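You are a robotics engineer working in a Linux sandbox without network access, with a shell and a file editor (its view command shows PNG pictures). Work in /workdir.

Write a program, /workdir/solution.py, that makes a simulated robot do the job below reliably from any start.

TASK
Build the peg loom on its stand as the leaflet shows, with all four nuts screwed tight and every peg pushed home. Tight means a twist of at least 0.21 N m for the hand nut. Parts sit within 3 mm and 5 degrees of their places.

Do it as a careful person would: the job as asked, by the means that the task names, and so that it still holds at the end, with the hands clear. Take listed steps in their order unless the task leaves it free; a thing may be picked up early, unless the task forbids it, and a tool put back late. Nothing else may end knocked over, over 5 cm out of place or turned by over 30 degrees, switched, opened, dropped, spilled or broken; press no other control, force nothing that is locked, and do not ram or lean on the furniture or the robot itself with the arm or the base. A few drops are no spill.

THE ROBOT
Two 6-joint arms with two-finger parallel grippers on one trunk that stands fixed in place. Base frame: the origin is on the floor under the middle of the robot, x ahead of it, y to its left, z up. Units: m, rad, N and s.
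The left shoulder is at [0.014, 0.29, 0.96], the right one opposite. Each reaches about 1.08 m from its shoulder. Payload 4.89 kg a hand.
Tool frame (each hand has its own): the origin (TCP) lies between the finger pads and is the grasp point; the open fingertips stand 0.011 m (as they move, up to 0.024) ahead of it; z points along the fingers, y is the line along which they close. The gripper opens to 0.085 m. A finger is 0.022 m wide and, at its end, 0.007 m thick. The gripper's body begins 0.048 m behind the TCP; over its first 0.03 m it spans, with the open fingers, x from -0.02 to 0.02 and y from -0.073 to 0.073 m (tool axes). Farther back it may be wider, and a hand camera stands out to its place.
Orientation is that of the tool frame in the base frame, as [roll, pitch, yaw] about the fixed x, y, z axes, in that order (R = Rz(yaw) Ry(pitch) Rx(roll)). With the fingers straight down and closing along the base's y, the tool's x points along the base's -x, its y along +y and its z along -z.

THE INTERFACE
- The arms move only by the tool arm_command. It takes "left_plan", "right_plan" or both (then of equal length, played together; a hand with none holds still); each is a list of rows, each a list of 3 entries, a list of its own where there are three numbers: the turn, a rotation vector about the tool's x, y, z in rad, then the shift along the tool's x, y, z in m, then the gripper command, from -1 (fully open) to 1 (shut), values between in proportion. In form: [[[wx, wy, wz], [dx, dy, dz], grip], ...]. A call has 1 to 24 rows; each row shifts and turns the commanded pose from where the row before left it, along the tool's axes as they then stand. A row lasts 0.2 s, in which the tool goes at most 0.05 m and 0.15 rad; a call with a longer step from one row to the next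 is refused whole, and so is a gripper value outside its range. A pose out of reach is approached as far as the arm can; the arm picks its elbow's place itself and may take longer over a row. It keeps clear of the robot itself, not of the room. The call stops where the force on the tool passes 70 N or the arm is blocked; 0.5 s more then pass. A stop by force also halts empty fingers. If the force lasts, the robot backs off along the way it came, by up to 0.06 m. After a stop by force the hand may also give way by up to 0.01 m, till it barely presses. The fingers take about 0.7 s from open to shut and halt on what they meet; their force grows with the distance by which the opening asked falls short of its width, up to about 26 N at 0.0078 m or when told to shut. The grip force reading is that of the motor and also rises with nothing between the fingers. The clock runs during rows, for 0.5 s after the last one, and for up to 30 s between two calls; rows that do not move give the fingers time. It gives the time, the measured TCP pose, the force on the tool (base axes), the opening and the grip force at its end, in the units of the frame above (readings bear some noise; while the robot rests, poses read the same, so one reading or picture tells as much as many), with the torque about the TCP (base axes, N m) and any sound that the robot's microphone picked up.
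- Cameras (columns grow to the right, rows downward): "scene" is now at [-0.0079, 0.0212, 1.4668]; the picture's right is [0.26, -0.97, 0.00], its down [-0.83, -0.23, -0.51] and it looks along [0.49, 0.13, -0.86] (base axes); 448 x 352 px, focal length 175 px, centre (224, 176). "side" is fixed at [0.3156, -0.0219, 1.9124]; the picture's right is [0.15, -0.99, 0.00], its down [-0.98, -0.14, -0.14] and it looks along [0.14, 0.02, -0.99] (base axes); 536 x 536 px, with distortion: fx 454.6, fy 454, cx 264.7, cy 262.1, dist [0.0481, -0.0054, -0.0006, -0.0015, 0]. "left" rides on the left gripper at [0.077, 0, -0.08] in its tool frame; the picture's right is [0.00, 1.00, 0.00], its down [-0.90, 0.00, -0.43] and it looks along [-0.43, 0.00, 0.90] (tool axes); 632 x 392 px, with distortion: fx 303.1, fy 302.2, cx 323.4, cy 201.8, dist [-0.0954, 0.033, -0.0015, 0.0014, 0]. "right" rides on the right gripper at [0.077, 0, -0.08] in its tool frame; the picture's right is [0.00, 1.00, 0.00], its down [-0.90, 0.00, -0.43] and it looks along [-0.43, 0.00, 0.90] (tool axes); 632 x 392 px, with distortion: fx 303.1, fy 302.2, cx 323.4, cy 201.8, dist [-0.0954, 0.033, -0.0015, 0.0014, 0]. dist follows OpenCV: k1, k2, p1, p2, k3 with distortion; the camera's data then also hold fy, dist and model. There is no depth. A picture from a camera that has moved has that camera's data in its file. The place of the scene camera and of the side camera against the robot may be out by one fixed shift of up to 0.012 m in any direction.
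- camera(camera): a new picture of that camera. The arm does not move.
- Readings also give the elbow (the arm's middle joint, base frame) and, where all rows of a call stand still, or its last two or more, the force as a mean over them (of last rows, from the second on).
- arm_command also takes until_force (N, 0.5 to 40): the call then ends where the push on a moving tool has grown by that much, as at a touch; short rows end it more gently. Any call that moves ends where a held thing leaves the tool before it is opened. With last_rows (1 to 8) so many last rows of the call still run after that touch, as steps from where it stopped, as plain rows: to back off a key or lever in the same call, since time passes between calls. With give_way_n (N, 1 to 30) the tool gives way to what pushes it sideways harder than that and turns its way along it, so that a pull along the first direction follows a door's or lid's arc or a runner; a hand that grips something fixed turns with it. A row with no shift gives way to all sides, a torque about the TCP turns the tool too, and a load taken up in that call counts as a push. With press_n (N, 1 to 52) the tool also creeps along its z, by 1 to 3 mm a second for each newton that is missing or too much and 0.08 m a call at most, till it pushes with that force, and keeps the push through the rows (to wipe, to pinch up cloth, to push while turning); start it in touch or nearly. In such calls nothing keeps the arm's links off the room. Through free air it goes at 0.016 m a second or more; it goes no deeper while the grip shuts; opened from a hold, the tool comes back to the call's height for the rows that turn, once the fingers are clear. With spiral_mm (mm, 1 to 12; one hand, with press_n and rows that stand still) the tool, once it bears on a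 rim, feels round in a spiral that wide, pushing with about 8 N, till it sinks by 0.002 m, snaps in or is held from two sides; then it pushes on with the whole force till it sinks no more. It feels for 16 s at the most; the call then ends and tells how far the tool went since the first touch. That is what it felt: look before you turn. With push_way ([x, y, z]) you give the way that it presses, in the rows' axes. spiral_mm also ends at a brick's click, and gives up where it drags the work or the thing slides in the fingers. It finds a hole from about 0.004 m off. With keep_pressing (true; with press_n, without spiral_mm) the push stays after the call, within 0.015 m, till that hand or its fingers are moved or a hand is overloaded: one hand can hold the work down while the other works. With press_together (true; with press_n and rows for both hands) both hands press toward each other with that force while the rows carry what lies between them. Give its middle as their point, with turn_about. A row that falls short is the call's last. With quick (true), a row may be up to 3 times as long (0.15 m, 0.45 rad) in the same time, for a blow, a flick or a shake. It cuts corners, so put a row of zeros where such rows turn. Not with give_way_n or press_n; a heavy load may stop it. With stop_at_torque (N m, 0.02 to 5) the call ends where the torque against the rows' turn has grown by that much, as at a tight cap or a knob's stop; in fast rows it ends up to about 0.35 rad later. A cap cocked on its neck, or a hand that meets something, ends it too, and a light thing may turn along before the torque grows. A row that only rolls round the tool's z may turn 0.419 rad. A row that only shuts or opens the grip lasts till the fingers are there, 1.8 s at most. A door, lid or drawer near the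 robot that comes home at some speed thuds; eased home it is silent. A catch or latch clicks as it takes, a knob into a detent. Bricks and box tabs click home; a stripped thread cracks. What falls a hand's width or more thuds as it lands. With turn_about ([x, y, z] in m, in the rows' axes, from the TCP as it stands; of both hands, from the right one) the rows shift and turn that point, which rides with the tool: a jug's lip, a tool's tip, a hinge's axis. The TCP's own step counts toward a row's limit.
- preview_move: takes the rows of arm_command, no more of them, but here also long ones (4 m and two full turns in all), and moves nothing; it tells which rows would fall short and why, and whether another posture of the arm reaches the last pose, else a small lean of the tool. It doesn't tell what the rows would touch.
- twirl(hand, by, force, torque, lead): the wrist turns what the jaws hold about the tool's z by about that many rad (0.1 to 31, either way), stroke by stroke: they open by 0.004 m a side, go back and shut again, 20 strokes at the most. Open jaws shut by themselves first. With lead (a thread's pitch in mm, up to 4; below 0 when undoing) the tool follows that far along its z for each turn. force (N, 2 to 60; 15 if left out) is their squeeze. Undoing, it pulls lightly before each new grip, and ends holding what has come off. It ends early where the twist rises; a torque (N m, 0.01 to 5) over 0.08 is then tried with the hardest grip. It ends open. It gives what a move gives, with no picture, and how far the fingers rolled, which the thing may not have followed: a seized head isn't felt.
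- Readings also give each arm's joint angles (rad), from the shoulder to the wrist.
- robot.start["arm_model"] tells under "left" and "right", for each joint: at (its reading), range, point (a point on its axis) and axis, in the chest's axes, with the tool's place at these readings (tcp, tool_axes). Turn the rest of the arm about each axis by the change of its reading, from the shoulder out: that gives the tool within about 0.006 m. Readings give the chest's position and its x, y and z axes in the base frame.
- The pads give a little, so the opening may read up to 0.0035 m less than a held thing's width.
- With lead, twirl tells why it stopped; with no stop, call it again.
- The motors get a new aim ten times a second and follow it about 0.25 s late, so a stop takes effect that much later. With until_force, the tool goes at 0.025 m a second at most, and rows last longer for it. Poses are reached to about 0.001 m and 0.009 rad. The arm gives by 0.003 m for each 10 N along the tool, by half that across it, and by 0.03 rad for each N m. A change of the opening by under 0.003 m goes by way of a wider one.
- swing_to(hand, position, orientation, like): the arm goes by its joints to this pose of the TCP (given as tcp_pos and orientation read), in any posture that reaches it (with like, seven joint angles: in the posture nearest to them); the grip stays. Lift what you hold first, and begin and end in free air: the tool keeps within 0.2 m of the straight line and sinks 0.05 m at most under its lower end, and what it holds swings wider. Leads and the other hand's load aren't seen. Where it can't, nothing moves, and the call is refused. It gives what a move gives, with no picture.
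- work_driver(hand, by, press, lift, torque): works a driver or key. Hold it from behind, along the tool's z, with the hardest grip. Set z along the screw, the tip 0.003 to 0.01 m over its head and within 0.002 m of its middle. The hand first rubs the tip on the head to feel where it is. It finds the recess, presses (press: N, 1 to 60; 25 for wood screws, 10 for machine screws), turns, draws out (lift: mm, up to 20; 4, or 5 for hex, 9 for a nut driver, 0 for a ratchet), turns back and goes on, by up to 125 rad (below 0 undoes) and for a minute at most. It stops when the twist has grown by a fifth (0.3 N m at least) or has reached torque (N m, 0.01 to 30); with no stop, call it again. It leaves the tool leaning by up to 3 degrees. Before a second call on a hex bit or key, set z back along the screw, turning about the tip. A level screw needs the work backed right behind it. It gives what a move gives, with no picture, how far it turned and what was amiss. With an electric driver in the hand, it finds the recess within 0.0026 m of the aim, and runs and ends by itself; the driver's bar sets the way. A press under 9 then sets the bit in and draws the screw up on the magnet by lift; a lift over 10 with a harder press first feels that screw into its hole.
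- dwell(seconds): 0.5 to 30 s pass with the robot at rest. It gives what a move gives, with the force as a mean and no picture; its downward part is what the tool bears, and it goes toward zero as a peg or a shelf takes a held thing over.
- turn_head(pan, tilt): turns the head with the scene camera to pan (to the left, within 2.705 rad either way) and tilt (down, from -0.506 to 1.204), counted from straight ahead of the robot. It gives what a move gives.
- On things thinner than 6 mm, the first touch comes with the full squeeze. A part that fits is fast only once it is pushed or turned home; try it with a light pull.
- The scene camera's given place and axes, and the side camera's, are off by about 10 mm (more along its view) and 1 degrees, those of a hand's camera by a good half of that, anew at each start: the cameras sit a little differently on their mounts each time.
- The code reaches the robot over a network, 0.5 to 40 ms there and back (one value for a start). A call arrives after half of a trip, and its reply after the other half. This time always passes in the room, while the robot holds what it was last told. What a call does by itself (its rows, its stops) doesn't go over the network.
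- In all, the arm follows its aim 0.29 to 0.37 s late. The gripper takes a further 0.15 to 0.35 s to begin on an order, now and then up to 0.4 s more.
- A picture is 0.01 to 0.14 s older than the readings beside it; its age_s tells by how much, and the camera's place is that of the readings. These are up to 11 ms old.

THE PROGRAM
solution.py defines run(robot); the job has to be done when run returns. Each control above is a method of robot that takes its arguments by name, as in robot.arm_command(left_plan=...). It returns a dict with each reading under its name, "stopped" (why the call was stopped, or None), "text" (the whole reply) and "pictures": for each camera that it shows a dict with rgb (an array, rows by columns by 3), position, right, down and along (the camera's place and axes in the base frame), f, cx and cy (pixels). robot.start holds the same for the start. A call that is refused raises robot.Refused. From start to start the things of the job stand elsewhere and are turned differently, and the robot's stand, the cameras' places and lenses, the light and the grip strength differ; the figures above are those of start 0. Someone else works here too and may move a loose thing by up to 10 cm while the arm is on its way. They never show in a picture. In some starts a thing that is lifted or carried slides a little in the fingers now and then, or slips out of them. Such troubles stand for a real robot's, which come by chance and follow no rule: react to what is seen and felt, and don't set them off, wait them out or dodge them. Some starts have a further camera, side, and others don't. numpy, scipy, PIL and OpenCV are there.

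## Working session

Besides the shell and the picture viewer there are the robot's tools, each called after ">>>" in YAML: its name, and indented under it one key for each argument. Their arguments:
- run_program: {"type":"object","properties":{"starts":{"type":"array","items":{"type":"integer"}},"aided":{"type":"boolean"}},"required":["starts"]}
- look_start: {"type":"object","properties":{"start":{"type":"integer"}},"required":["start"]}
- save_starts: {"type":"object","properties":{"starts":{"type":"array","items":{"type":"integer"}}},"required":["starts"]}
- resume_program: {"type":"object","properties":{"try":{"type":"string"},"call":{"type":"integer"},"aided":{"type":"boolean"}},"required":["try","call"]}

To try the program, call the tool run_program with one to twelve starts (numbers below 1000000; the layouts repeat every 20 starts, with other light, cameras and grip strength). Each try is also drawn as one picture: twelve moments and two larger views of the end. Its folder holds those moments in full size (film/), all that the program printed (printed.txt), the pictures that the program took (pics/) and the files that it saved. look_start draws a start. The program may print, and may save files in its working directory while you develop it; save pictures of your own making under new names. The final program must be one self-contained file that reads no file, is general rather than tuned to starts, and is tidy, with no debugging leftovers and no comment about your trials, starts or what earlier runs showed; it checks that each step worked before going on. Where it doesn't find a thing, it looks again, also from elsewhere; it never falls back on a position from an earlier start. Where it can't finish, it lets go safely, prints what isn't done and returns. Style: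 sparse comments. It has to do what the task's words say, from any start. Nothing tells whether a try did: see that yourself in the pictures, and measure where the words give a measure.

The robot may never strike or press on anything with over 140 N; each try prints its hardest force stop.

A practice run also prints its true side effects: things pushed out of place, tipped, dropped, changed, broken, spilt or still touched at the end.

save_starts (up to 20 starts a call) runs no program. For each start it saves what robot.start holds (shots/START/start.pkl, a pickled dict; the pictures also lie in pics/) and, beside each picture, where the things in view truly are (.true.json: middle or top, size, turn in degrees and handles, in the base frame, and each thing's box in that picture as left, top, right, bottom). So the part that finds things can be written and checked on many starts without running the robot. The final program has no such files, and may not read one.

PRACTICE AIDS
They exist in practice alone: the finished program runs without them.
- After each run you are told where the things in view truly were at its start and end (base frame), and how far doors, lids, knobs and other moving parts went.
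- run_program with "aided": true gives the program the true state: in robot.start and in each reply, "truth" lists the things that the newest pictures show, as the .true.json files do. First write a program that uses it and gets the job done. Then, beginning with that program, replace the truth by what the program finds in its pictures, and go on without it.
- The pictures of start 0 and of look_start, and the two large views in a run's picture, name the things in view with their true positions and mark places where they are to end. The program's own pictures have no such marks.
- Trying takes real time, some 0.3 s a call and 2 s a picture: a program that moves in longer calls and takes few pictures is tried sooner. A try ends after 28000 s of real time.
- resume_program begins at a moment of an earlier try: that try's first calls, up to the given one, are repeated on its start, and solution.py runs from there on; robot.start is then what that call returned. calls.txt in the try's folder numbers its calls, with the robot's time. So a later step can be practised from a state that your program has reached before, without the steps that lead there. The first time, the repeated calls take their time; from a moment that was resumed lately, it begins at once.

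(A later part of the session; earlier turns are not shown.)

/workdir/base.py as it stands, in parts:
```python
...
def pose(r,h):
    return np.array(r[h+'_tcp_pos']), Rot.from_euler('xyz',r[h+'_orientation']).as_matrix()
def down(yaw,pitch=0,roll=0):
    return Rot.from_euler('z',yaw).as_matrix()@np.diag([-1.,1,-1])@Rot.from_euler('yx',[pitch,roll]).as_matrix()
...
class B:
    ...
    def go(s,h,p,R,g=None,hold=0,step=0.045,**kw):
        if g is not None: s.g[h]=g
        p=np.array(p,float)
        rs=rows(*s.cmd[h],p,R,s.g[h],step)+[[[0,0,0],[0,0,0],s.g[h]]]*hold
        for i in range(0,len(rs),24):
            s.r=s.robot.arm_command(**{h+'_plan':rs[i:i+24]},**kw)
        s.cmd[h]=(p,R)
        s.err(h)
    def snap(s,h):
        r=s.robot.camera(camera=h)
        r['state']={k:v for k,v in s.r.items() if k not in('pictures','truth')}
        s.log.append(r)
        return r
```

View /workdir/v/a.png

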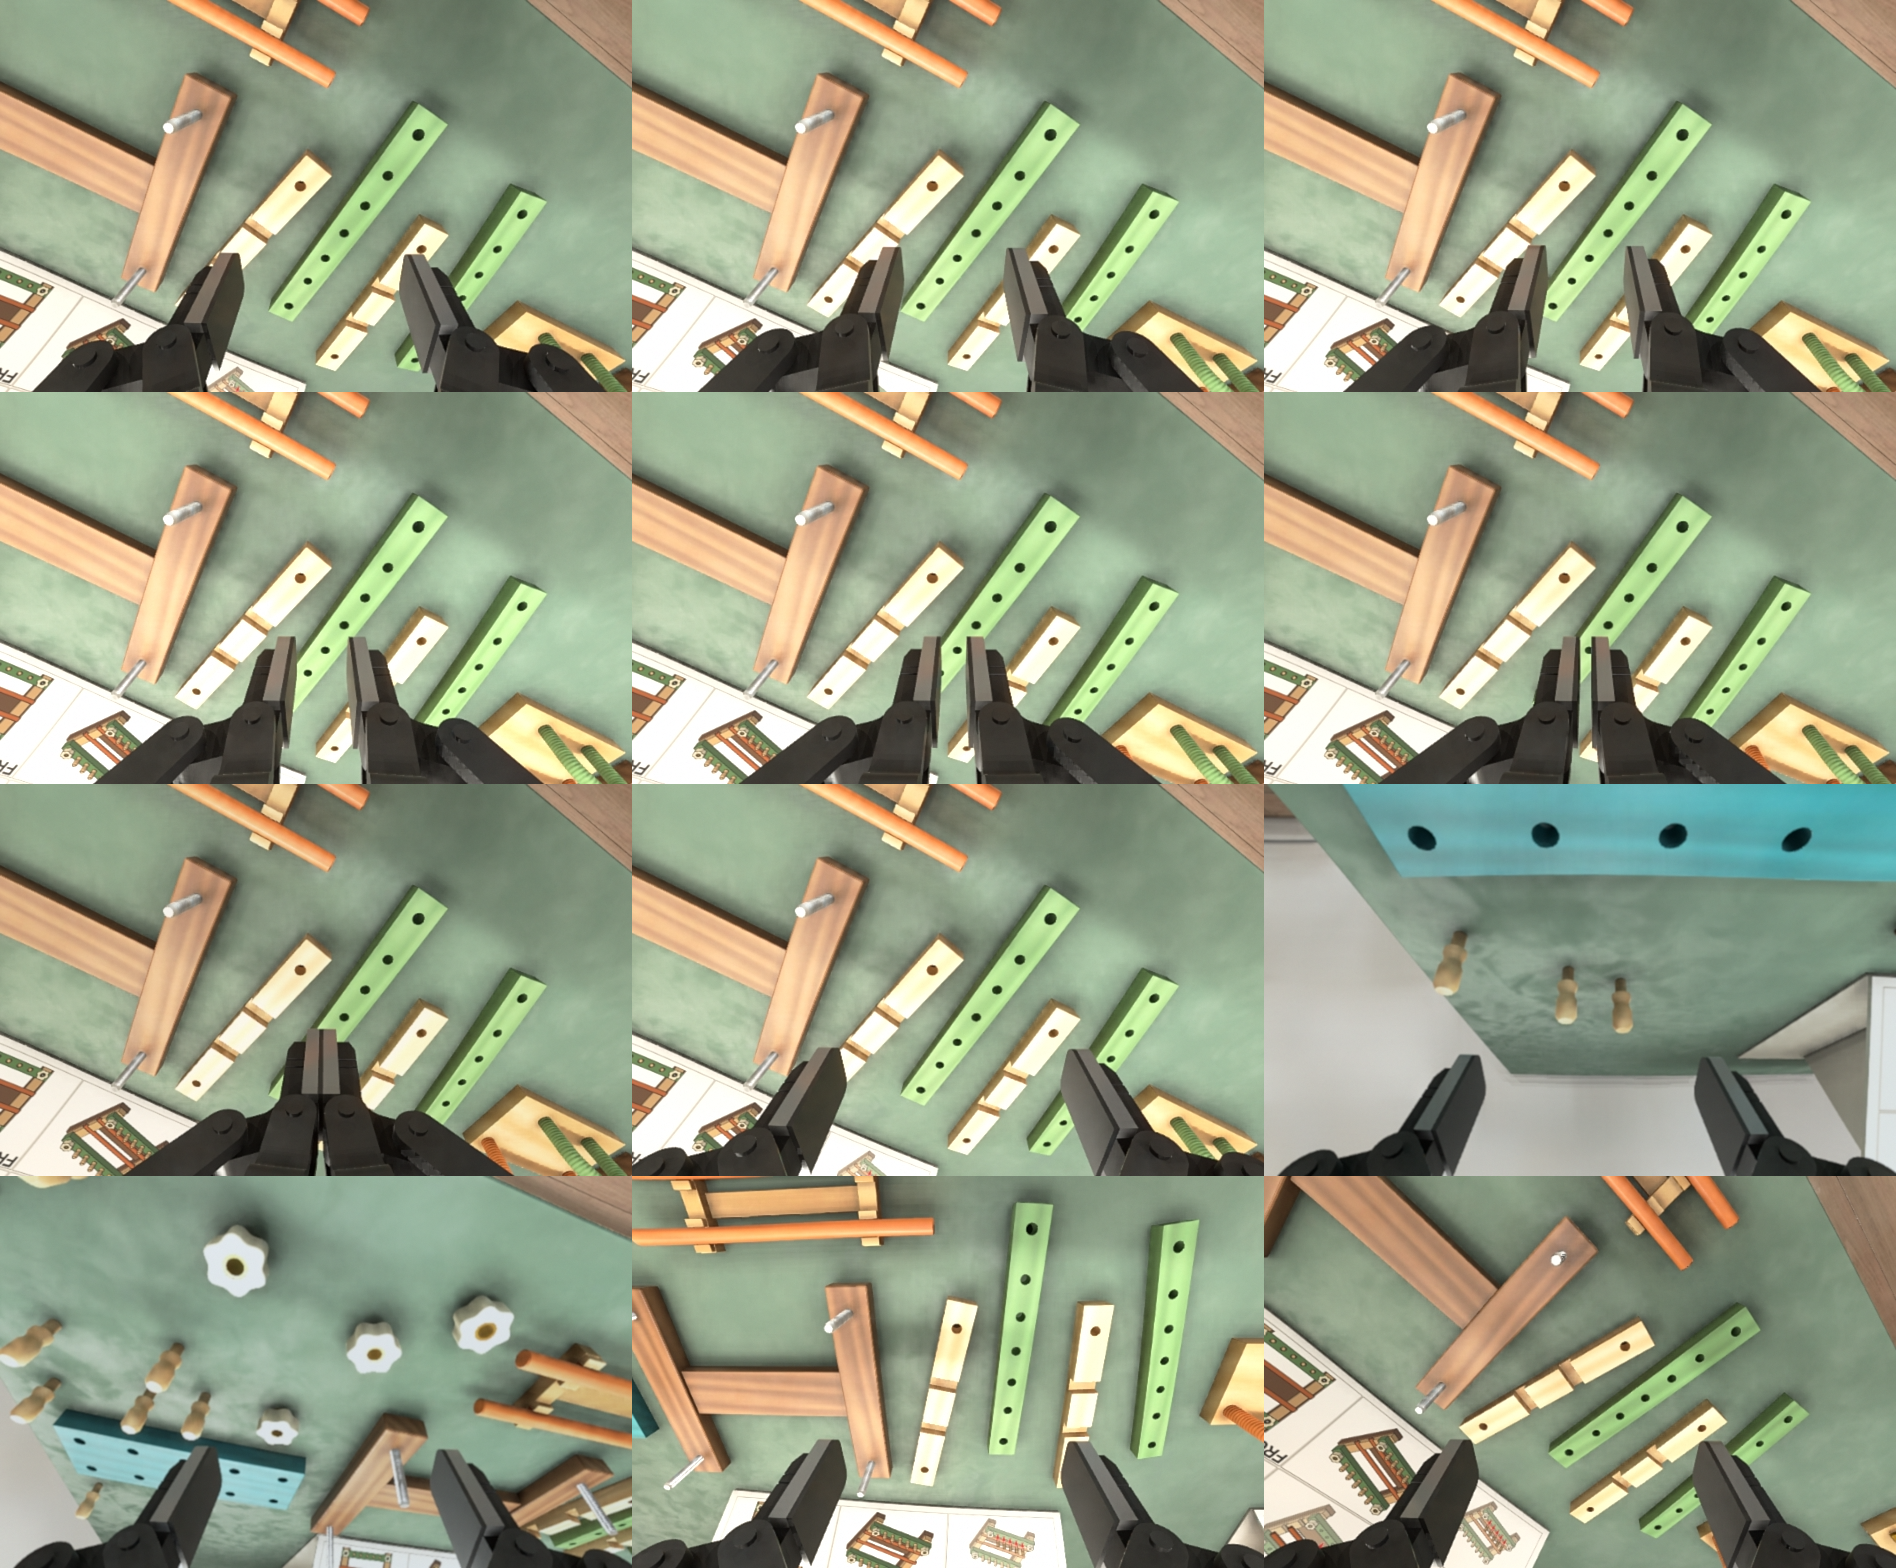

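```bash
cd /workdir; cat > cal0.py <<'E'
import numpy as np, cv2, pickle
from scipy.spatial.transform import Rotation as Rot
from scipy.optimize import least_squares
from scipy import ndimage as ndi
np.set_printoptions(precision=4,suppress=True,linewidth=160)
class V:
    def __init__(s,pic,mount=np.zeros(6)):
        s.rgb=pic['rgb'];s.pic=pic
        R=np.array([pic['right'],pic['down'],pic['along']]).T
        u,_,vt=np.linalg.svd(R);s.R0=u@vt;s.p0=np.array(pic['position'])
        s.K=np.array([[pic['f'],0,pic['cx']],[0,pic.get('fy',pic['f']),pic['cy']],[0,0,1]]);s.d=np.array(pic.get('dist',np.zeros(5)),float)
        s.set(mount)
    def set(s,m):
        s.R=s.R0@Rot.from_rotvec(m[3:6]).as_matrix();s.p=s.p0+s.R0@m[:3]
    def proj(s,X):
        X=np.atleast_2d(X);c=(X-s.p)@s.R
        x=c[:,0]/c[:,2];y=c[:,1]/c[:,2];r2=x*x+y*y;k1,k2,p1,p2,k3=s.d
        f=1+r2*(k1+r2*(k2+r2*k3))
        return np.stack([s.K[0,0]*(x*f+2*p1*x*y+p2*(r2+2*x*x))+s.K[0,2],s.K[1,1]*(y*f+p1*(r2+2*y*y)+2*p2*x*y)+s.K[1,2]],1)
    def ray(s,uv):
        n=cv2.undistortPointsIter(np.array(uv,float).reshape(-1,1,2),s.K,s.d,None,None,(3,30,1e-9)).reshape(-1,2)
        return np.c_[n,np.ones(len(n))]@s.R.T
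    def plane(s,uv,z):
        d=s.ray(uv);return s.p+d*((z-s.p[2])/d[:,2])[:,None]
    def ortho(s,c,half,res,z,yaw=0):
        n=[int(round(h/res)) for h in half]
        a,b=np.meshgrid(np.arange(-n[0],n[0]+1)*res,np.arange(-n[1],n[1]+1)*res)
        X=np.stack([c[0]+a*np.cos(yaw)+b*np.sin(yaw),c[1]+a*np.sin(yaw)-b*np.cos(yaw),np.full(a.shape,z)],-1)
        uv=s.proj(X.reshape(-1,3)).reshape(a.shape+(2,)).astype(np.float32)
        return cv2.remap(s.rgb,uv[...,0],uv[...,1],cv2.INTER_CUBIC)
def holes(v,z=0.758):
    g=v.rgb[...,1].astype(np.float32)
    g=cv2.GaussianBlur(g,(0,0),0.7)
    bg=cv2.morphologyEx(g,cv2.MORPH_CLOSE,cv2.getStructuringElement(2,(23,23)))
    m=(g<0.68*bg)
    lab,n=ndi.label(m);out=[]
    for i,sl in enumerate(ndi.find_objects(lab)):
        yy,xx=np.nonzero(lab[sl]==i+1)
        if not 12<len(yy)<500: continue
        uv=np.c_[xx+sl[1].start,yy+sl[0].start]
        X=v.plane(uv,z)[:,:2];c=X.mean(0);ev=np.sqrt(np.linalg.eigvalsh(np.cov(X.T)))*2
        if not(0.003<ev[0] and ev[1]<0.0055 and ev[1]/ev[0]<1.3): continue
        ang=np.linspace(0,2*np.pi,32,endpoint=False);rr=np.linspace(0.002,0.0068,49)
        for it in range(2):
            P=np.stack([c[0]+np.outer(np.cos(ang),rr),c[1]+np.outer(np.sin(ang),rr),np.full((32,49),z)],-1)
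            q=v.proj(P.reshape(-1,3))
            I=ndi.map_coordinates(g,[q[:,1],q[:,0]],order=3,mode='nearest').reshape(32,49)
            D=np.gradient(I,axis=1).clip(0)**3
            r=(D*rr).sum(1)/(D.sum(1)+1e-9)
            A=np.c_[np.cos(ang),np.sin(ang),np.ones(32)]
            s=np.linalg.lstsq(A,r,rcond=None)[0];c=c+s[:2];res=np.std(r-A@s)
        if res<0.00025: out.append((v.proj([*c,z])[0],np.r_[c,z],s[2],res))
    return out
def calib(L,extra=False):
    Vs=[V(list(l['pictures'].values())[0]) for l in L]
    H=[holes(v) for v in Vs]
    pts=[];obs=[]
    for k,h in enumerate(H):
        for uv,X,r,res in h:
            d=[np.linalg.norm(X-p) for p in pts]
            if d and min(d)<0.013: obs.append((k,int(np.argmin(d)),uv,r))
            else: pts.append(X);obs.append((k,len(pts)-1,uv,r))
    cnt=np.bincount([o[1] for o in obs]);keep=np.nonzero(cnt>=4)[0];mp={j:i for i,j in enumerate(keep)}
    obs=[(k,mp[j],uv,r) for k,j,uv,r in obs if j in mp];pts=np.array(pts)[keep]
    K=np.array([o[0] for o in obs]);J=np.array([o[1] for o in obs]);U=np.array([o[2] for o in obs]);RR=np.array([o[3] for o in obs])
    def f(x):
        P=x[9:].reshape(-1,3);o=np.zeros_like(U)
        for k,v in enumerate(Vs):
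            v.set(x[:6])
            if (K==k).any():
                q=v.proj(P[J[K==k]])
                o[K==k]=(q-v.K[:2,2])*(1+x[6])+v.K[:2,2]+x[7:9]-U[K==k]
        return np.r_[o.ravel(),x[6:9]*([0,0,0] if extra else [1e5,1e3,1e3])]
    s=least_squares(f,np.r_[np.zeros(9),pts.ravel()],loss='soft_l1',f_scale=0.3,x_scale='jac')
    o=f(s.x)[:-3].reshape(-1,2)
    print('mount',s.x[:9]*1000,'rms',o.std(),len(o))
    for k in range(len(Vs)):
        if (K==k).any(): print(k,(K==k).sum(),o[K==k].mean(0),o[K==k].std(0))
    P=s.x[9:].reshape(-1,3)
    for j in np.lexsort((P[:,0],np.round(P[:,1]/0.04))): print(P[j],(J==j).sum(),np.median(RR[J==j]).round(5))
    return s.x[:6],Vs
if __name__=='__main__':
    L=pickle.load(open('runs/004_start0/log.pkl','rb'))
    M={}
    for h in('left','right'):
        M[h],_=calib([l for l in L[7:] if h in l['pictures']])
    pickle.dump(M,open('m0.pkl','wb'))
E
python3 cal0.py
```

```text
mount [ 1.1379 -1.7785  1.0833 -9.7863 -1.1377 -4.9986  0.     -0.0009 -0.0006] rms 0.13853732151004708 205
0 15 [ 0.1367 -0.0259] [0.0613 0.1006]
1 17 [0.167 0.228] [0.0641 0.0735]
2 15 [-0.0118  0.0542] [0.046  0.0688]
3 18 [0.0081 0.0755] [0.1166 0.0723]
4 10 [-0.0687 -0.0395] [0.0425 0.1077]
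5 18 [-0.007  -0.0427] [0.0755 0.0753]
6 16 [-0.1295 -0.0785] [0.0895 0.0898]
7 12 [ 0.0755 -0.0135] [0.1094 0.0502]
8 11 [-0.0376  0.1345] [0.0788 0.0471]
9 17 [ 0.2083 -0.0003] [0.0532 0.0709]
10 8 [-0.06    0.2445] [0.0815 0.1037]
11 6 [-0.1681 -0.1771] [0.0454 0.0403]
12 9 [ 0.096  -0.1298] [0.1639 0.0497]
13 1 [-0.2559 -0.1368] [0. 0.]
14 16 [-0.1159 -0.0362] [0.0659 0.091 ]
15 16 [-0.1275 -0.1375] [0.0837 0.0675]
[0.2936 0.0095 0.7578] 5 0.00486
[0.584  0.2673 0.7574] 11 0.00425
[0.4235 0.3016 0.7579] 15 0.00437
[0.3441 0.3582 0.7581] 13 0.00443
[0.382  0.3568 0.7579] 14 0.00405
[0.413  0.3556 0.7579] 14 0.00403
[0.4439 0.3545 0.7578] 15 0.00401
[0.4749 0.3533 0.7578] 14 0.00396
[0.5059 0.3521 0.7578] 15 0.00391
[0.5438 0.3507 0.7577] 15 0.00432
[0.4245 0.4228 0.7578] 12 0.00437
[0.5883 0.4297 0.7577] 9 0.00424
[0.3535 0.4777 0.7579] 8 0.00438
[0.3909 0.4844 0.7578] 7 0.00397
[0.4214 0.4899 0.7577] 7 0.00392
[0.452  0.4954 0.7577] 7 0.0039
[0.4825 0.5009 0.7576] 7 0.00394
[0.5131 0.5064 0.7575] 9 0.00378
[0.5505 0.5131 0.7575] 8 0.00412
mount [-0.5567 -3.4957 -3.708   9.8967 -4.5794 -8.9118  0.     -0.0006 -0.0003] rms 0.14414548697254698 148
0 13 [-0.0674  0.1229] [0.0671 0.0612]
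1 14 [-0.0609 -0.0171] [0.0987 0.0612]
2 12 [ 0.057  -0.0129] [0.104  0.0763]
3 12 [ 0.0239 -0.0621] [0.0629 0.0715]
4 13 [0.0956 0.2016] [0.0524 0.0522]
5 13 [-0.0615 -0.0999] [0.0631 0.11  ]
6 13 [0.0843 0.083 ] [0.0945 0.1404]
7 13 [-0.1157 -0.1014] [0.0933 0.0797]
8 11 [ 0.2058 -0.0459] [0.0876 0.0267]
9 10 [ 0.237  -0.1819] [0.0835 0.0867]
10 10 [-0.1088  0.2074] [0.0842 0.1339]
11 2 [-0.1102 -0.0696] [0.0375 0.0658]
12 12 [-0.1411 -0.017 ] [0.1444 0.0523]
[ 0.4873 -0.24    0.7577] 10 0.00431
[ 0.5333 -0.24    0.7575] 5 0.00426
[ 0.4873 -0.1961  0.7575] 11 0.00425
[ 0.5333 -0.196   0.7576] 12 0.00423
[ 0.4873 -0.1521  0.7577] 11 0.00428
[ 0.5332 -0.1521  0.7578] 12 0.00426
[ 0.3    -0.1271  0.7579] 10 0.00408
[ 0.4872 -0.1081  0.7577] 12 0.00424
[ 0.5332 -0.1081  0.7578] 12 0.00423
[ 0.4198 -0.0825  0.7578] 12 0.00399
[ 0.4872 -0.0641  0.7578] 12 0.00427
[ 0.5332 -0.0641  0.7578] 12 0.00428
[ 0.3285 -0.0432  0.7578] 10 0.00411
[0.2944 0.009  0.7579] 7 0.00414
```

```bash
cd /workdir; cat > meas.py <<'E'
from cal0 import *
M=pickle.load(open('m0.pkl','rb'))
L=pickle.load(open('runs/004_start0/log.pkl','rb'))[7:]
VL=[V(l['pictures']['left'],M['left']) for l in L if 'left' in l['pictures']]
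VR=[V(l['pictures']['right'],M['right']) for l in L if 'right' in l['pictures']]
L=pickle.load(open('runs/003_start0/log.pkl','rb'))
WL=[V(l['pictures']['left'],M['left']) for l in L if 'left' in l['pictures']]
WR=[V(l['pictures']['right'],M['right']) for l in L if 'right' in l['pictures']]
def grid(im,res,step=0.01):
    im=im[:,:,::-1].copy();h,w=im.shape[:2];o=im.copy()
    k=step/res
    for i in range(-40,41):
        x=int(round((w-1)/2+i*k));y=int(round((h-1)/2+i*k))
        col=(0,0,255) if i==0 else (255,0,0) if i%5==0 else (255,255,0)
        cv2.line(o,(x,0),(x,h),col,1);cv2.line(o,(0,y),(w,y),col,1)
    return cv2.addWeighted(im,0.65,o,0.35,0)
def vert(v,c,half,res):
    d=np.array(c[:2])-v.p[:2];d/=np.linalg.norm(d);t=np.array([d[1],-d[0]])
    n=[int(round(h/res)) for h in half]
    a,b=np.meshgrid(np.arange(-n[0],n[0]+1)*res,np.arange(-n[1],n[1]+1)*res)
    X=np.stack([c[0]+a*t[0],c[1]+a*t[1],c[2]-b],-1)
    uv=v.proj(X.reshape(-1,3)).reshape(a.shape+(2,)).astype(np.float32)
    return cv2.remap(v.rgb,uv[...,0],uv[...,1],cv2.INTER_CUBIC)
if __name__=='__main__':
    a=grid(VL[10].ortho([0.492,0.11],[0.13,0.12],0.0003,0.758,-np.pi/2),0.0003)
    b=grid(VL[10].ortho([0.492,0.11],[0.13,0.12],0.0003,0.805,-np.pi/2),0.0003)
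    c=grid(WL[9].ortho([0.50375,0.28445],[0.115,0.025],0.00015,0.758,np.arctan2(0.2673-0.3016,0.584-0.4235)),0.00015)
    im=np.zeros((a.shape[0]+c.shape[0],a.shape[1]*2,3),np.uint8)
    im[:a.shape[0]]=np.hstack([a,b]);im[a.shape[0]:,:c.shape[1]]=c
    cv2.imwrite('v/a.png',im)
    from mont import mont
    ims=[grid(WR[2].ortho([0.3,-0.1271],[0.025,0.03],0.0001,0.758),0.0001,0.005),grid(vert(VR[12],[0.4198,-0.0825,0.76],[0.025,0.03],0.0001),0.0001,0.005),
     grid(vert(VR[11],[0.641,-0.195,0.76],[0.015,0.03],0.0001),0.0001,0.005),grid(vert(WL[2],[0.641,-0.195,0.76],[0.015,0.03],0.0001),0.0001,0.005),grid(vert(WL[3],[0.574,0.21,0.78],[0.015,0.03],0.0001),0.0001,0.005),grid(vert(WL[2],[0.574,0.01,0.78],[0.015,0.03],0.0001),0.0001,0.005)]
    im=np.hstack(ims)
    r=grid(WL[7].ortho([0.323,0.1635],[0.13,0.045],0.0002,0.758,np.radians(-89)),0.0002)
    out=np.zeros((im.shape[0]+r.shape[0],im.shape[1],3),np.uint8);out[:im.shape[0]]=im;out[im.shape[0]:,:r.shape[1]]=r
    cv2.imwrite('v/b.png',out)
E
python3 meas.py
```

```text
(no output)
```

View /workdir/v/a.png

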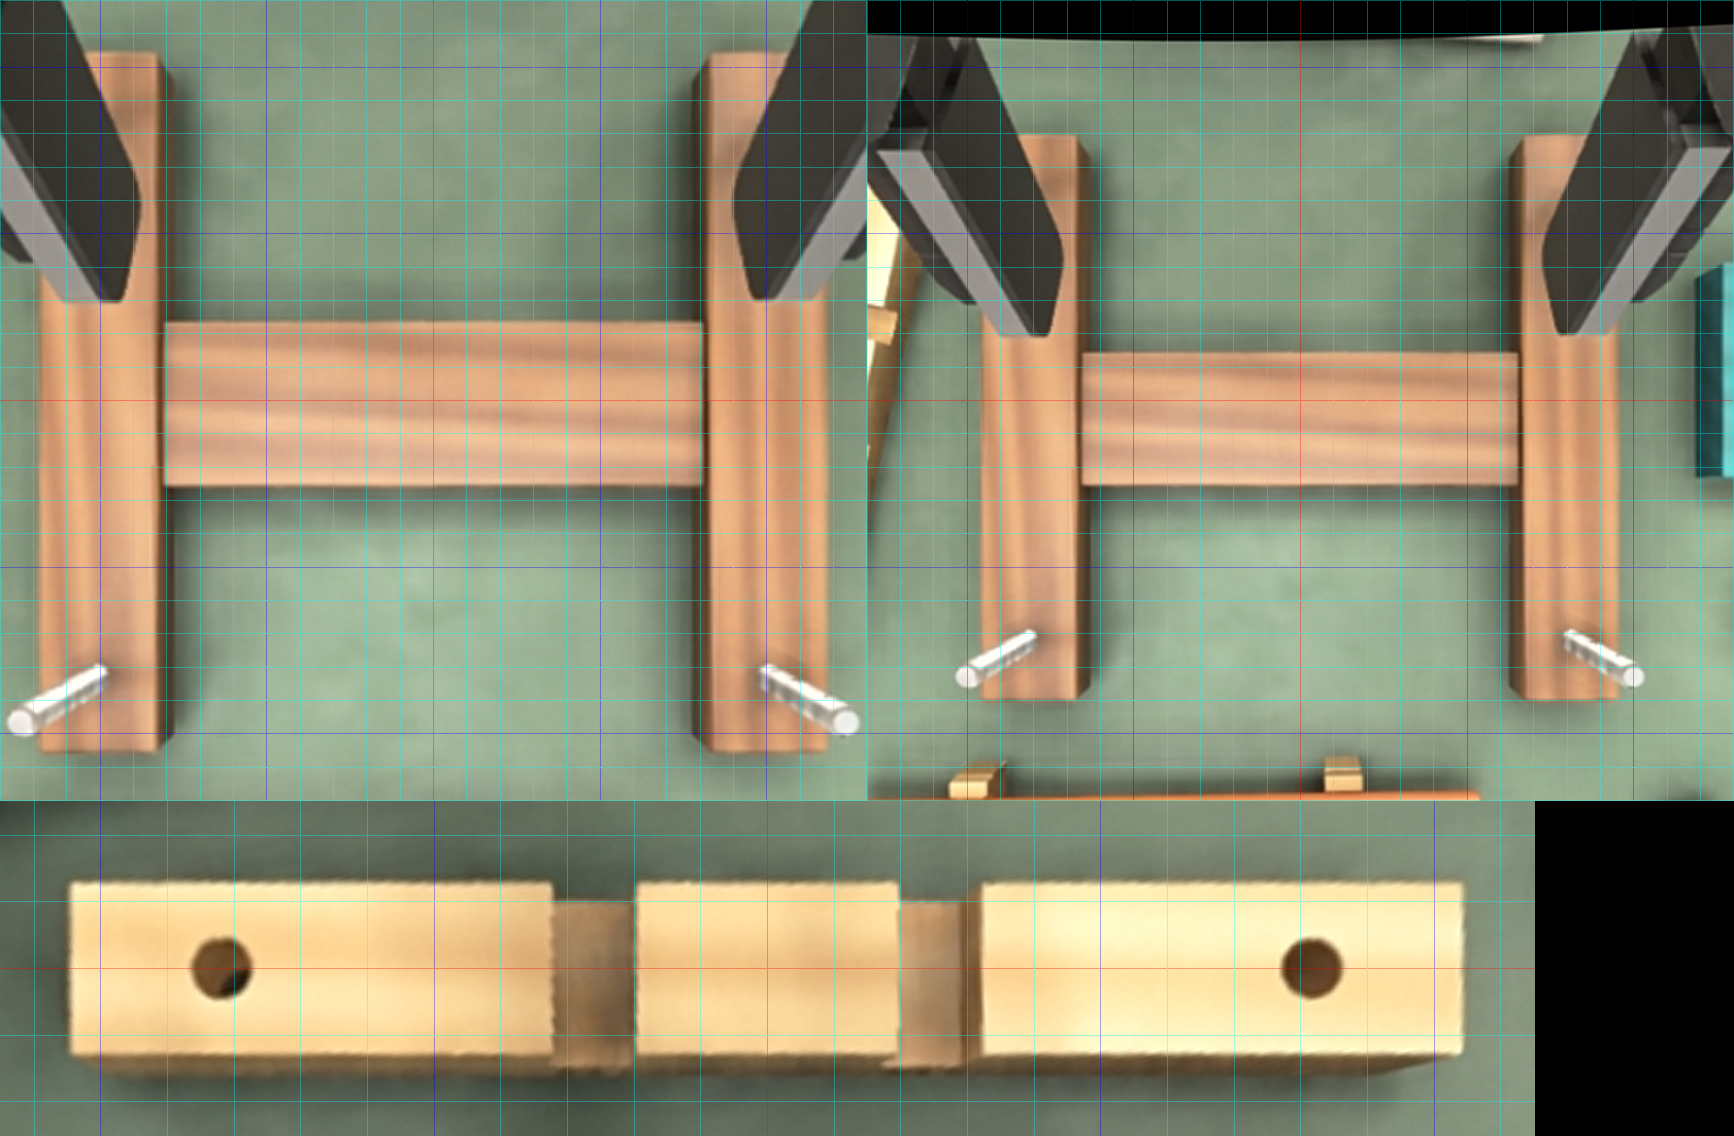

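View /workdir/v/b.png

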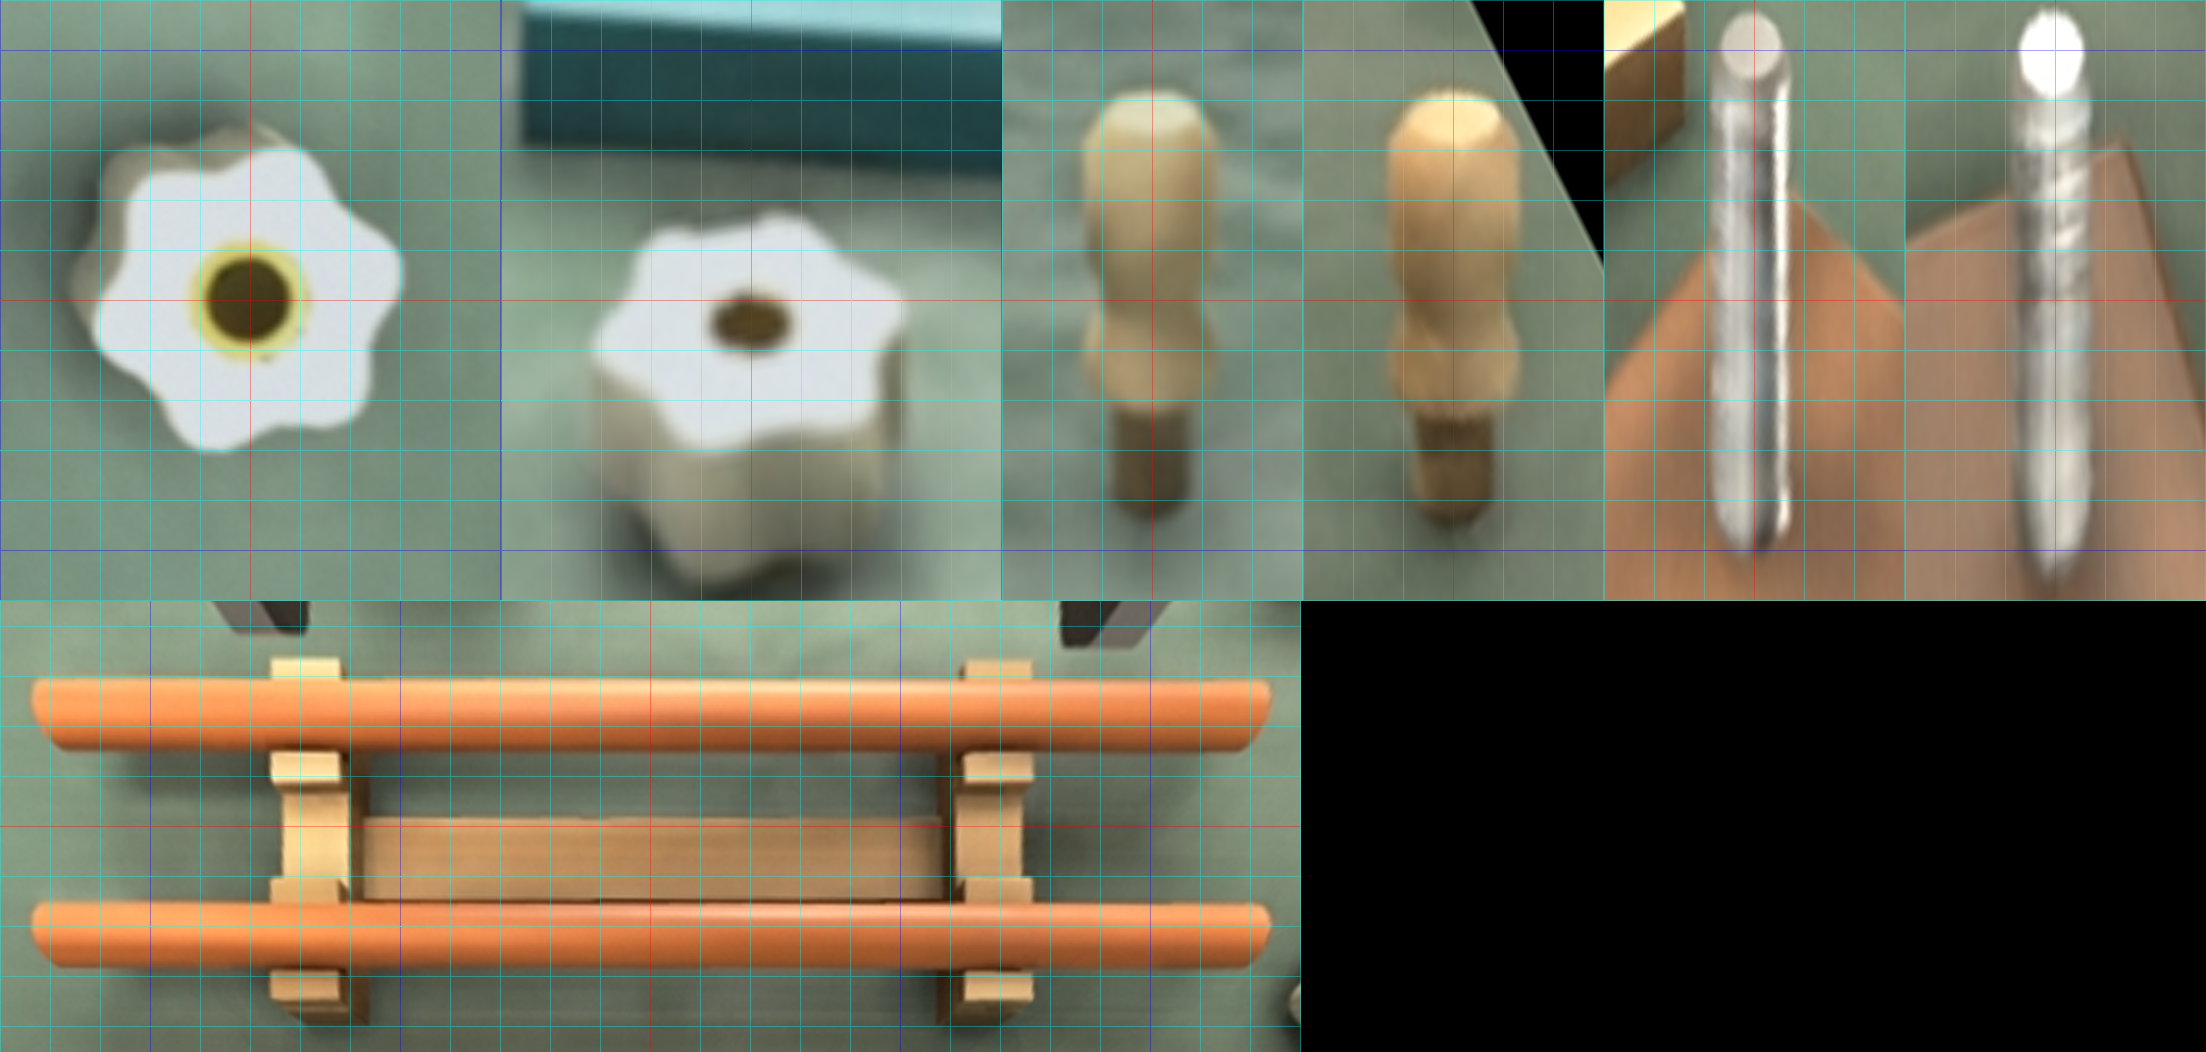

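```bash
cd /workdir; cat >> base.py <<'E'
    def fine(s,h,p,R,tol=0.0004,n=4):
        p=np.array(p,float)
        for i in range(n):
            q,Q=pose(s.r,h)
            e=p-q;w=Rot.from_matrix(R@Q.T).as_rotvec()
            print('   fine',np.round(e*1000,1),np.round(w*1000,1))
            if np.linalg.norm(e)<tol and np.linalg.norm(w)<0.004: break
            c,C=s.cmd[h]
            s.go(h,c+e,Rot.from_rotvec(w).as_matrix()@C,hold=1)
    def rel(s,h,d,**kw):
        c,C=s.cmd[h]; s.go(h,c+d,C,**kw)
        if s.r['stopped']: s.cmd[h]=pose(s.r,h); s.extra()
    def grip(s,h,w):
        g=1 if w<=0 else 1-2*w/0.085
        s.go(h,*s.cmd[h],g,hold=1)
    def extra(s):
        known=('time_s','left_','right_','chest','head','left joints','right joints')
        print('   >>',[l for l in s.r['text'].split('\n') if not l.startswith(known)],{k:v for k,v in s.r.items() if not k.startswith(known) and k not in('text','truth','pictures')})
    def truth(s,h,name):
        r=s.snap(h)
        print('   truth',[(t['name'],t['centre'],t['yaw'],t['tilt']) for t in r['truth'] if t['name'] in name])
E
cat base.py > solution.py; cat >> solution.py <<'E'
def run(robot):
    b=B(robot);h='left'
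    S=np.array([0.4917,0.110])
    parts=[([0.50375,0.28445],np.arctan2(-0.0343,0.1605),S+[0,0.1],0,0.018),([0.5064,0.42625],np.arctan2(0.0069,0.1638),S+[0,-0.1],0,0.018),
           ([0.4439,0.3545],np.arctan2(-0.0075,0.1997),S+[0.082,0],np.pi/2,0.036),([0.452,0.4954],np.arctan2(0.0354,0.197),S+[-0.082,0],np.pi/2,0.036)]
    for c,yaw,t,tyaw,dz in parts:
        print('=== part')
        b.go(h,[*c,0.86],down(yaw),g=0.05)
        b.go(h,[*c,0.79],down(yaw),hold=1); b.fine(h,[*c,0.79],down(yaw))
        b.rel(h,[0,0,-0.023],step=0.008,hold=1); b.snap(h)
        b.grip(h,0); b.snap(h)
        z=pose(b.r,h)[0][2]
        b.rel(h,[0,0,0.10],step=0.025); b.snap(h)
        b.go(h,[*t,0.87],down(tyaw)); b.snap(h)
        zt=z+0.065+0.003
        b.go(h,[*t,zt],down(tyaw),step=0.015,hold=1); b.fine(h,[*t,zt],down(tyaw)); b.snap(h)
        b.rel(h,[0,0,-0.010],step=0.002,until_force=5); b.extra(); b.snap(h)
        b.rel(h,[0,0,z+dz-0.003-pose(b.r,h)[0][2]],step=0.004,until_force=8); b.extra()
        print('height',pose(b.r,h)[0][2]-z)
        b.grip(h,0.04)
        b.rel(h,[0,0,0.10],step=0.025); b.truth(h,('loom stand','notched rail','peg bar'))
    b.go(h,[0.44,0.11,0.95],down(0),g=-1,hold=2); b.snap(h)
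    b.go(h,[0.46,0.46,1.05],down(0))
    pickle.dump(b.log,open('log.pkl','wb'))
E
```

```text
(no output)
```

>>> run_program:
  starts: [0]
  aided: true

```text
start 0: the program ran to its end; ended at 124 s after 107 calls; force stops 0; side effects: none; picture: runs/005_start0/film.png
truly, at the start (base frame, m): loom stand middle [0.492, 0.11, 0.773], turned -90.0 degrees; notched rail middle [0.504, 0.284, 0.749], turned 168.0 degrees; peg bar middle [0.444, 0.354, 0.749], turned -2.0 degrees; lease rod middle [0.301, 0.163, 0.758], turned -89.0 degrees; warp peg middle [0.302, -0.248, 0.76], turned -75.0 degrees; warp peg middle [0.655, -0.158, 0.76], turned -60.0 degrees; warp peg middle [0.378, -0.239, 0.76], turned -24.0 degrees; warp peg middle [0.275, -0.198, 0.76], turned -45.0 degrees; warp peg middle [0.421, -0.181, 0.76], turned 166.0 degrees; notched rail middle [0.507, 0.426, 0.749], turned 2.0 degrees; peg bar middle [0.452, 0.495, 0.749], turned 10.0 degrees; lease rod middle [0.345, 0.164, 0.758], turned -89.0 degrees; warp peg middle [0.641, -0.195, 0.76], turned 171.0 degrees; warp peg middle [0.606, -0.256, 0.76], turned -65.0 degrees; warp peg middle [0.436, -0.255, 0.76], turned -75.0 degrees; warp peg middle [0.373, -0.16, 0.76], turned 7.0 degrees
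truly, at the end (base frame, m): loom stand middle [0.492, 0.111, 0.773], turned -90.0 degrees; notched rail middle [0.492, 0.211, 0.769], turned -180.0 degrees; peg bar middle [0.574, 0.111, 0.781], turned 90.0 degrees; lease rod middle [0.301, 0.163, 0.758], turned -89.0 degrees; warp peg middle [0.302, -0.248, 0.76], turned -75.0 degrees; warp peg middle [0.655, -0.158, 0.76], turned -60.0 degrees; warp peg middle [0.378, -0.239, 0.76], turned -24.0 degrees; warp peg middle [0.275, -0.198, 0.76], turned -45.0 degrees; warp peg middle [0.421, -0.181, 0.76], turned 166.0 degrees; notched rail middle [0.448, 0.421, 0.749], turned -3.0 degrees; peg bar middle [0.409, 0.111, 0.781], turned 90.0 degrees; lease rod middle [0.345, 0.164, 0.758], turned -89.0 degrees; warp peg middle [0.641, -0.195, 0.76], turned 171.0 degrees; warp peg middle [0.606, -0.256, 0.76], turned -65.0 degrees; warp peg middle [0.436, -0.255, 0.76], turned -75.0 degrees; warp peg middle [0.373, -0.16, 0.76], turned 7.0 degrees
0401 0.0 F [-0.6, 0.3, 0.7] [0.01, 0.02, -0.05]
 left [0.4522 0.4946 0.7681] err [-0.8  0.1 -1.8] [-1.6 -0.3  4. ] None 99.0 w 0.0401 0.2 F [0.2, 0.0, 0.0] [0.01, -0.01, 0.02]
 left [0.4522 0.4946 0.7681] err [-0.7  0.2 -1.8] [-1.6 -0.3  4. ] None 100.5 w 0.0279 26.0 F [0.2, 0.0, -0.5] [-0.03, 0.02, 0.01]
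 left [0.4522 0.4946 0.8681] err [-1.3 -0.5 -2.3] [-1.6 -0.3  4. ] None 102.0 w 0.0279 25.4 F [-0.4, 0.3, -0.8] [0.0, 0.02, -0.02]
 left [0.4097 0.11   0.87  ] err [ 2.8  1.5 -1.1] [-0.   0.6  1.8] None 104.7 w 0.0279 26.0 F [0.3, -0.2, -1.6] [0.01, -0.01, 0.02]
 left [0.4097 0.11   0.8343] err [ 0.9  0.7 -0.6] [-0.   0.6  1.8] None 106.2 w 0.0279 25.6 F [0.3, -1.8, 0.1] [0.04, -0.02, 0.01]
   fine [-0.9 -0.7  0.6] [ 0.  -0.6 -1.8]
 left [0.4088 0.1093 0.8349] err [ 1.2  0.1 -0.5] [-2.   1.2  3.6] None 107.2 w 0.0279 25.7 F [0.1, 0.0, -0.8] [0.02, -0.01, -0.01]
   fine [-0.3  0.6 -0.1] [ 2.  -0.6 -1.8]
 left [0.4085 0.1099 0.8348] err [ 0.5  0.5 -0.9] [-4.   1.8  5.4] None 108.3 w 0.0279 25.9 F [0.6, 0.6, -0.9] [-0.02, 0.01, -0.04]
   fine [ 0.7 -0.4  0.4] [ 2.  -0.6 -1.8]
 left [0.4092 0.1095 0.8352] err [-0.  -0.2 -1. ] [-1.  -3.8  0.2] None 109.4 w 0.0279 26.1 F [-0.6, 0.3, 0.6] [-0.18, -0.02, -0.04]
   fine [0.5 0.7 0.1] [-3.   5.6  5.2]
 left [0.4097 0.1102 0.8353] err [ 0.4  0.5 -1.5] [-1.   1.8  4. ] None 110.5 w 0.0279 25.4 F [-0.2, -0.1, -1.1] [0.01, 0.01, -0.04]
 left [0.4097 0.1102 0.8253] err [-0.3  0.3 -1.6] [-2.  -3.2  5. ] None 112.3 w 0.0279 25.8 F [2.6, -0.1, 0.9] [0.0, -0.11, 0.08]
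   >> [] {'stopped': None}
 left [0.4097 0.1102 0.8009] err [-0.7 -0.2  1.1] [ 2.  -2.2  4. ] None 114.4 w 0.0279 26.0 F [-0.3, -4.1, 5.2] [0.16, 0.01, 0.02]
   >> [] {'stopped': None}
height 0.035700000000000065
 left [0.4097 0.1102 0.8009] err [-0.6 -0.2  1.1] [ 2.  -2.2  4. ] None 116.3 w 0.0398 0.0 F [-1.0, -0.1, -0.3] [0.0, -0.01, -0.01]
 left [0.4097 0.1102 0.9009] err [-2.5  0.3 -2.5] [ 2.  -2.2  4. ] None 117.8 w 0.0398 0.1 F [-0.1, -0.3, 0.1] [-0.01, 0.0, 0.01]
   truth [('loom stand', [0.492, 0.111, 0.773], -90.0, 0), ('notched rail', [0.492, 0.211, 0.769], -180.0, 0), ('peg bar', [0.574, 0.111, 0.781], 90.0, 4), ('notched rail', [0.448, 0.421, 0.749], -3.0, 0), ('peg bar', [0.409, 0.111, 0.781], 90.0, 4)]
 left [0.44 0.11 0.95] err [-1.5  0.4 -0.4] [-3.6 -4.   3.6] None 121.3 w 0.0849 0.1 F [-0.5, -0.2, 0.6] [0.02, 0.0, -0.02]
 left [0.46 0.46 1.05] err [-3.6  2.6 -0.9] [-6.6 -3.   3.6] None 123.8 w 0.0849 0.0 F [0.4, 0.7, 0.0] [0.02, -0.03, -0.02]
```

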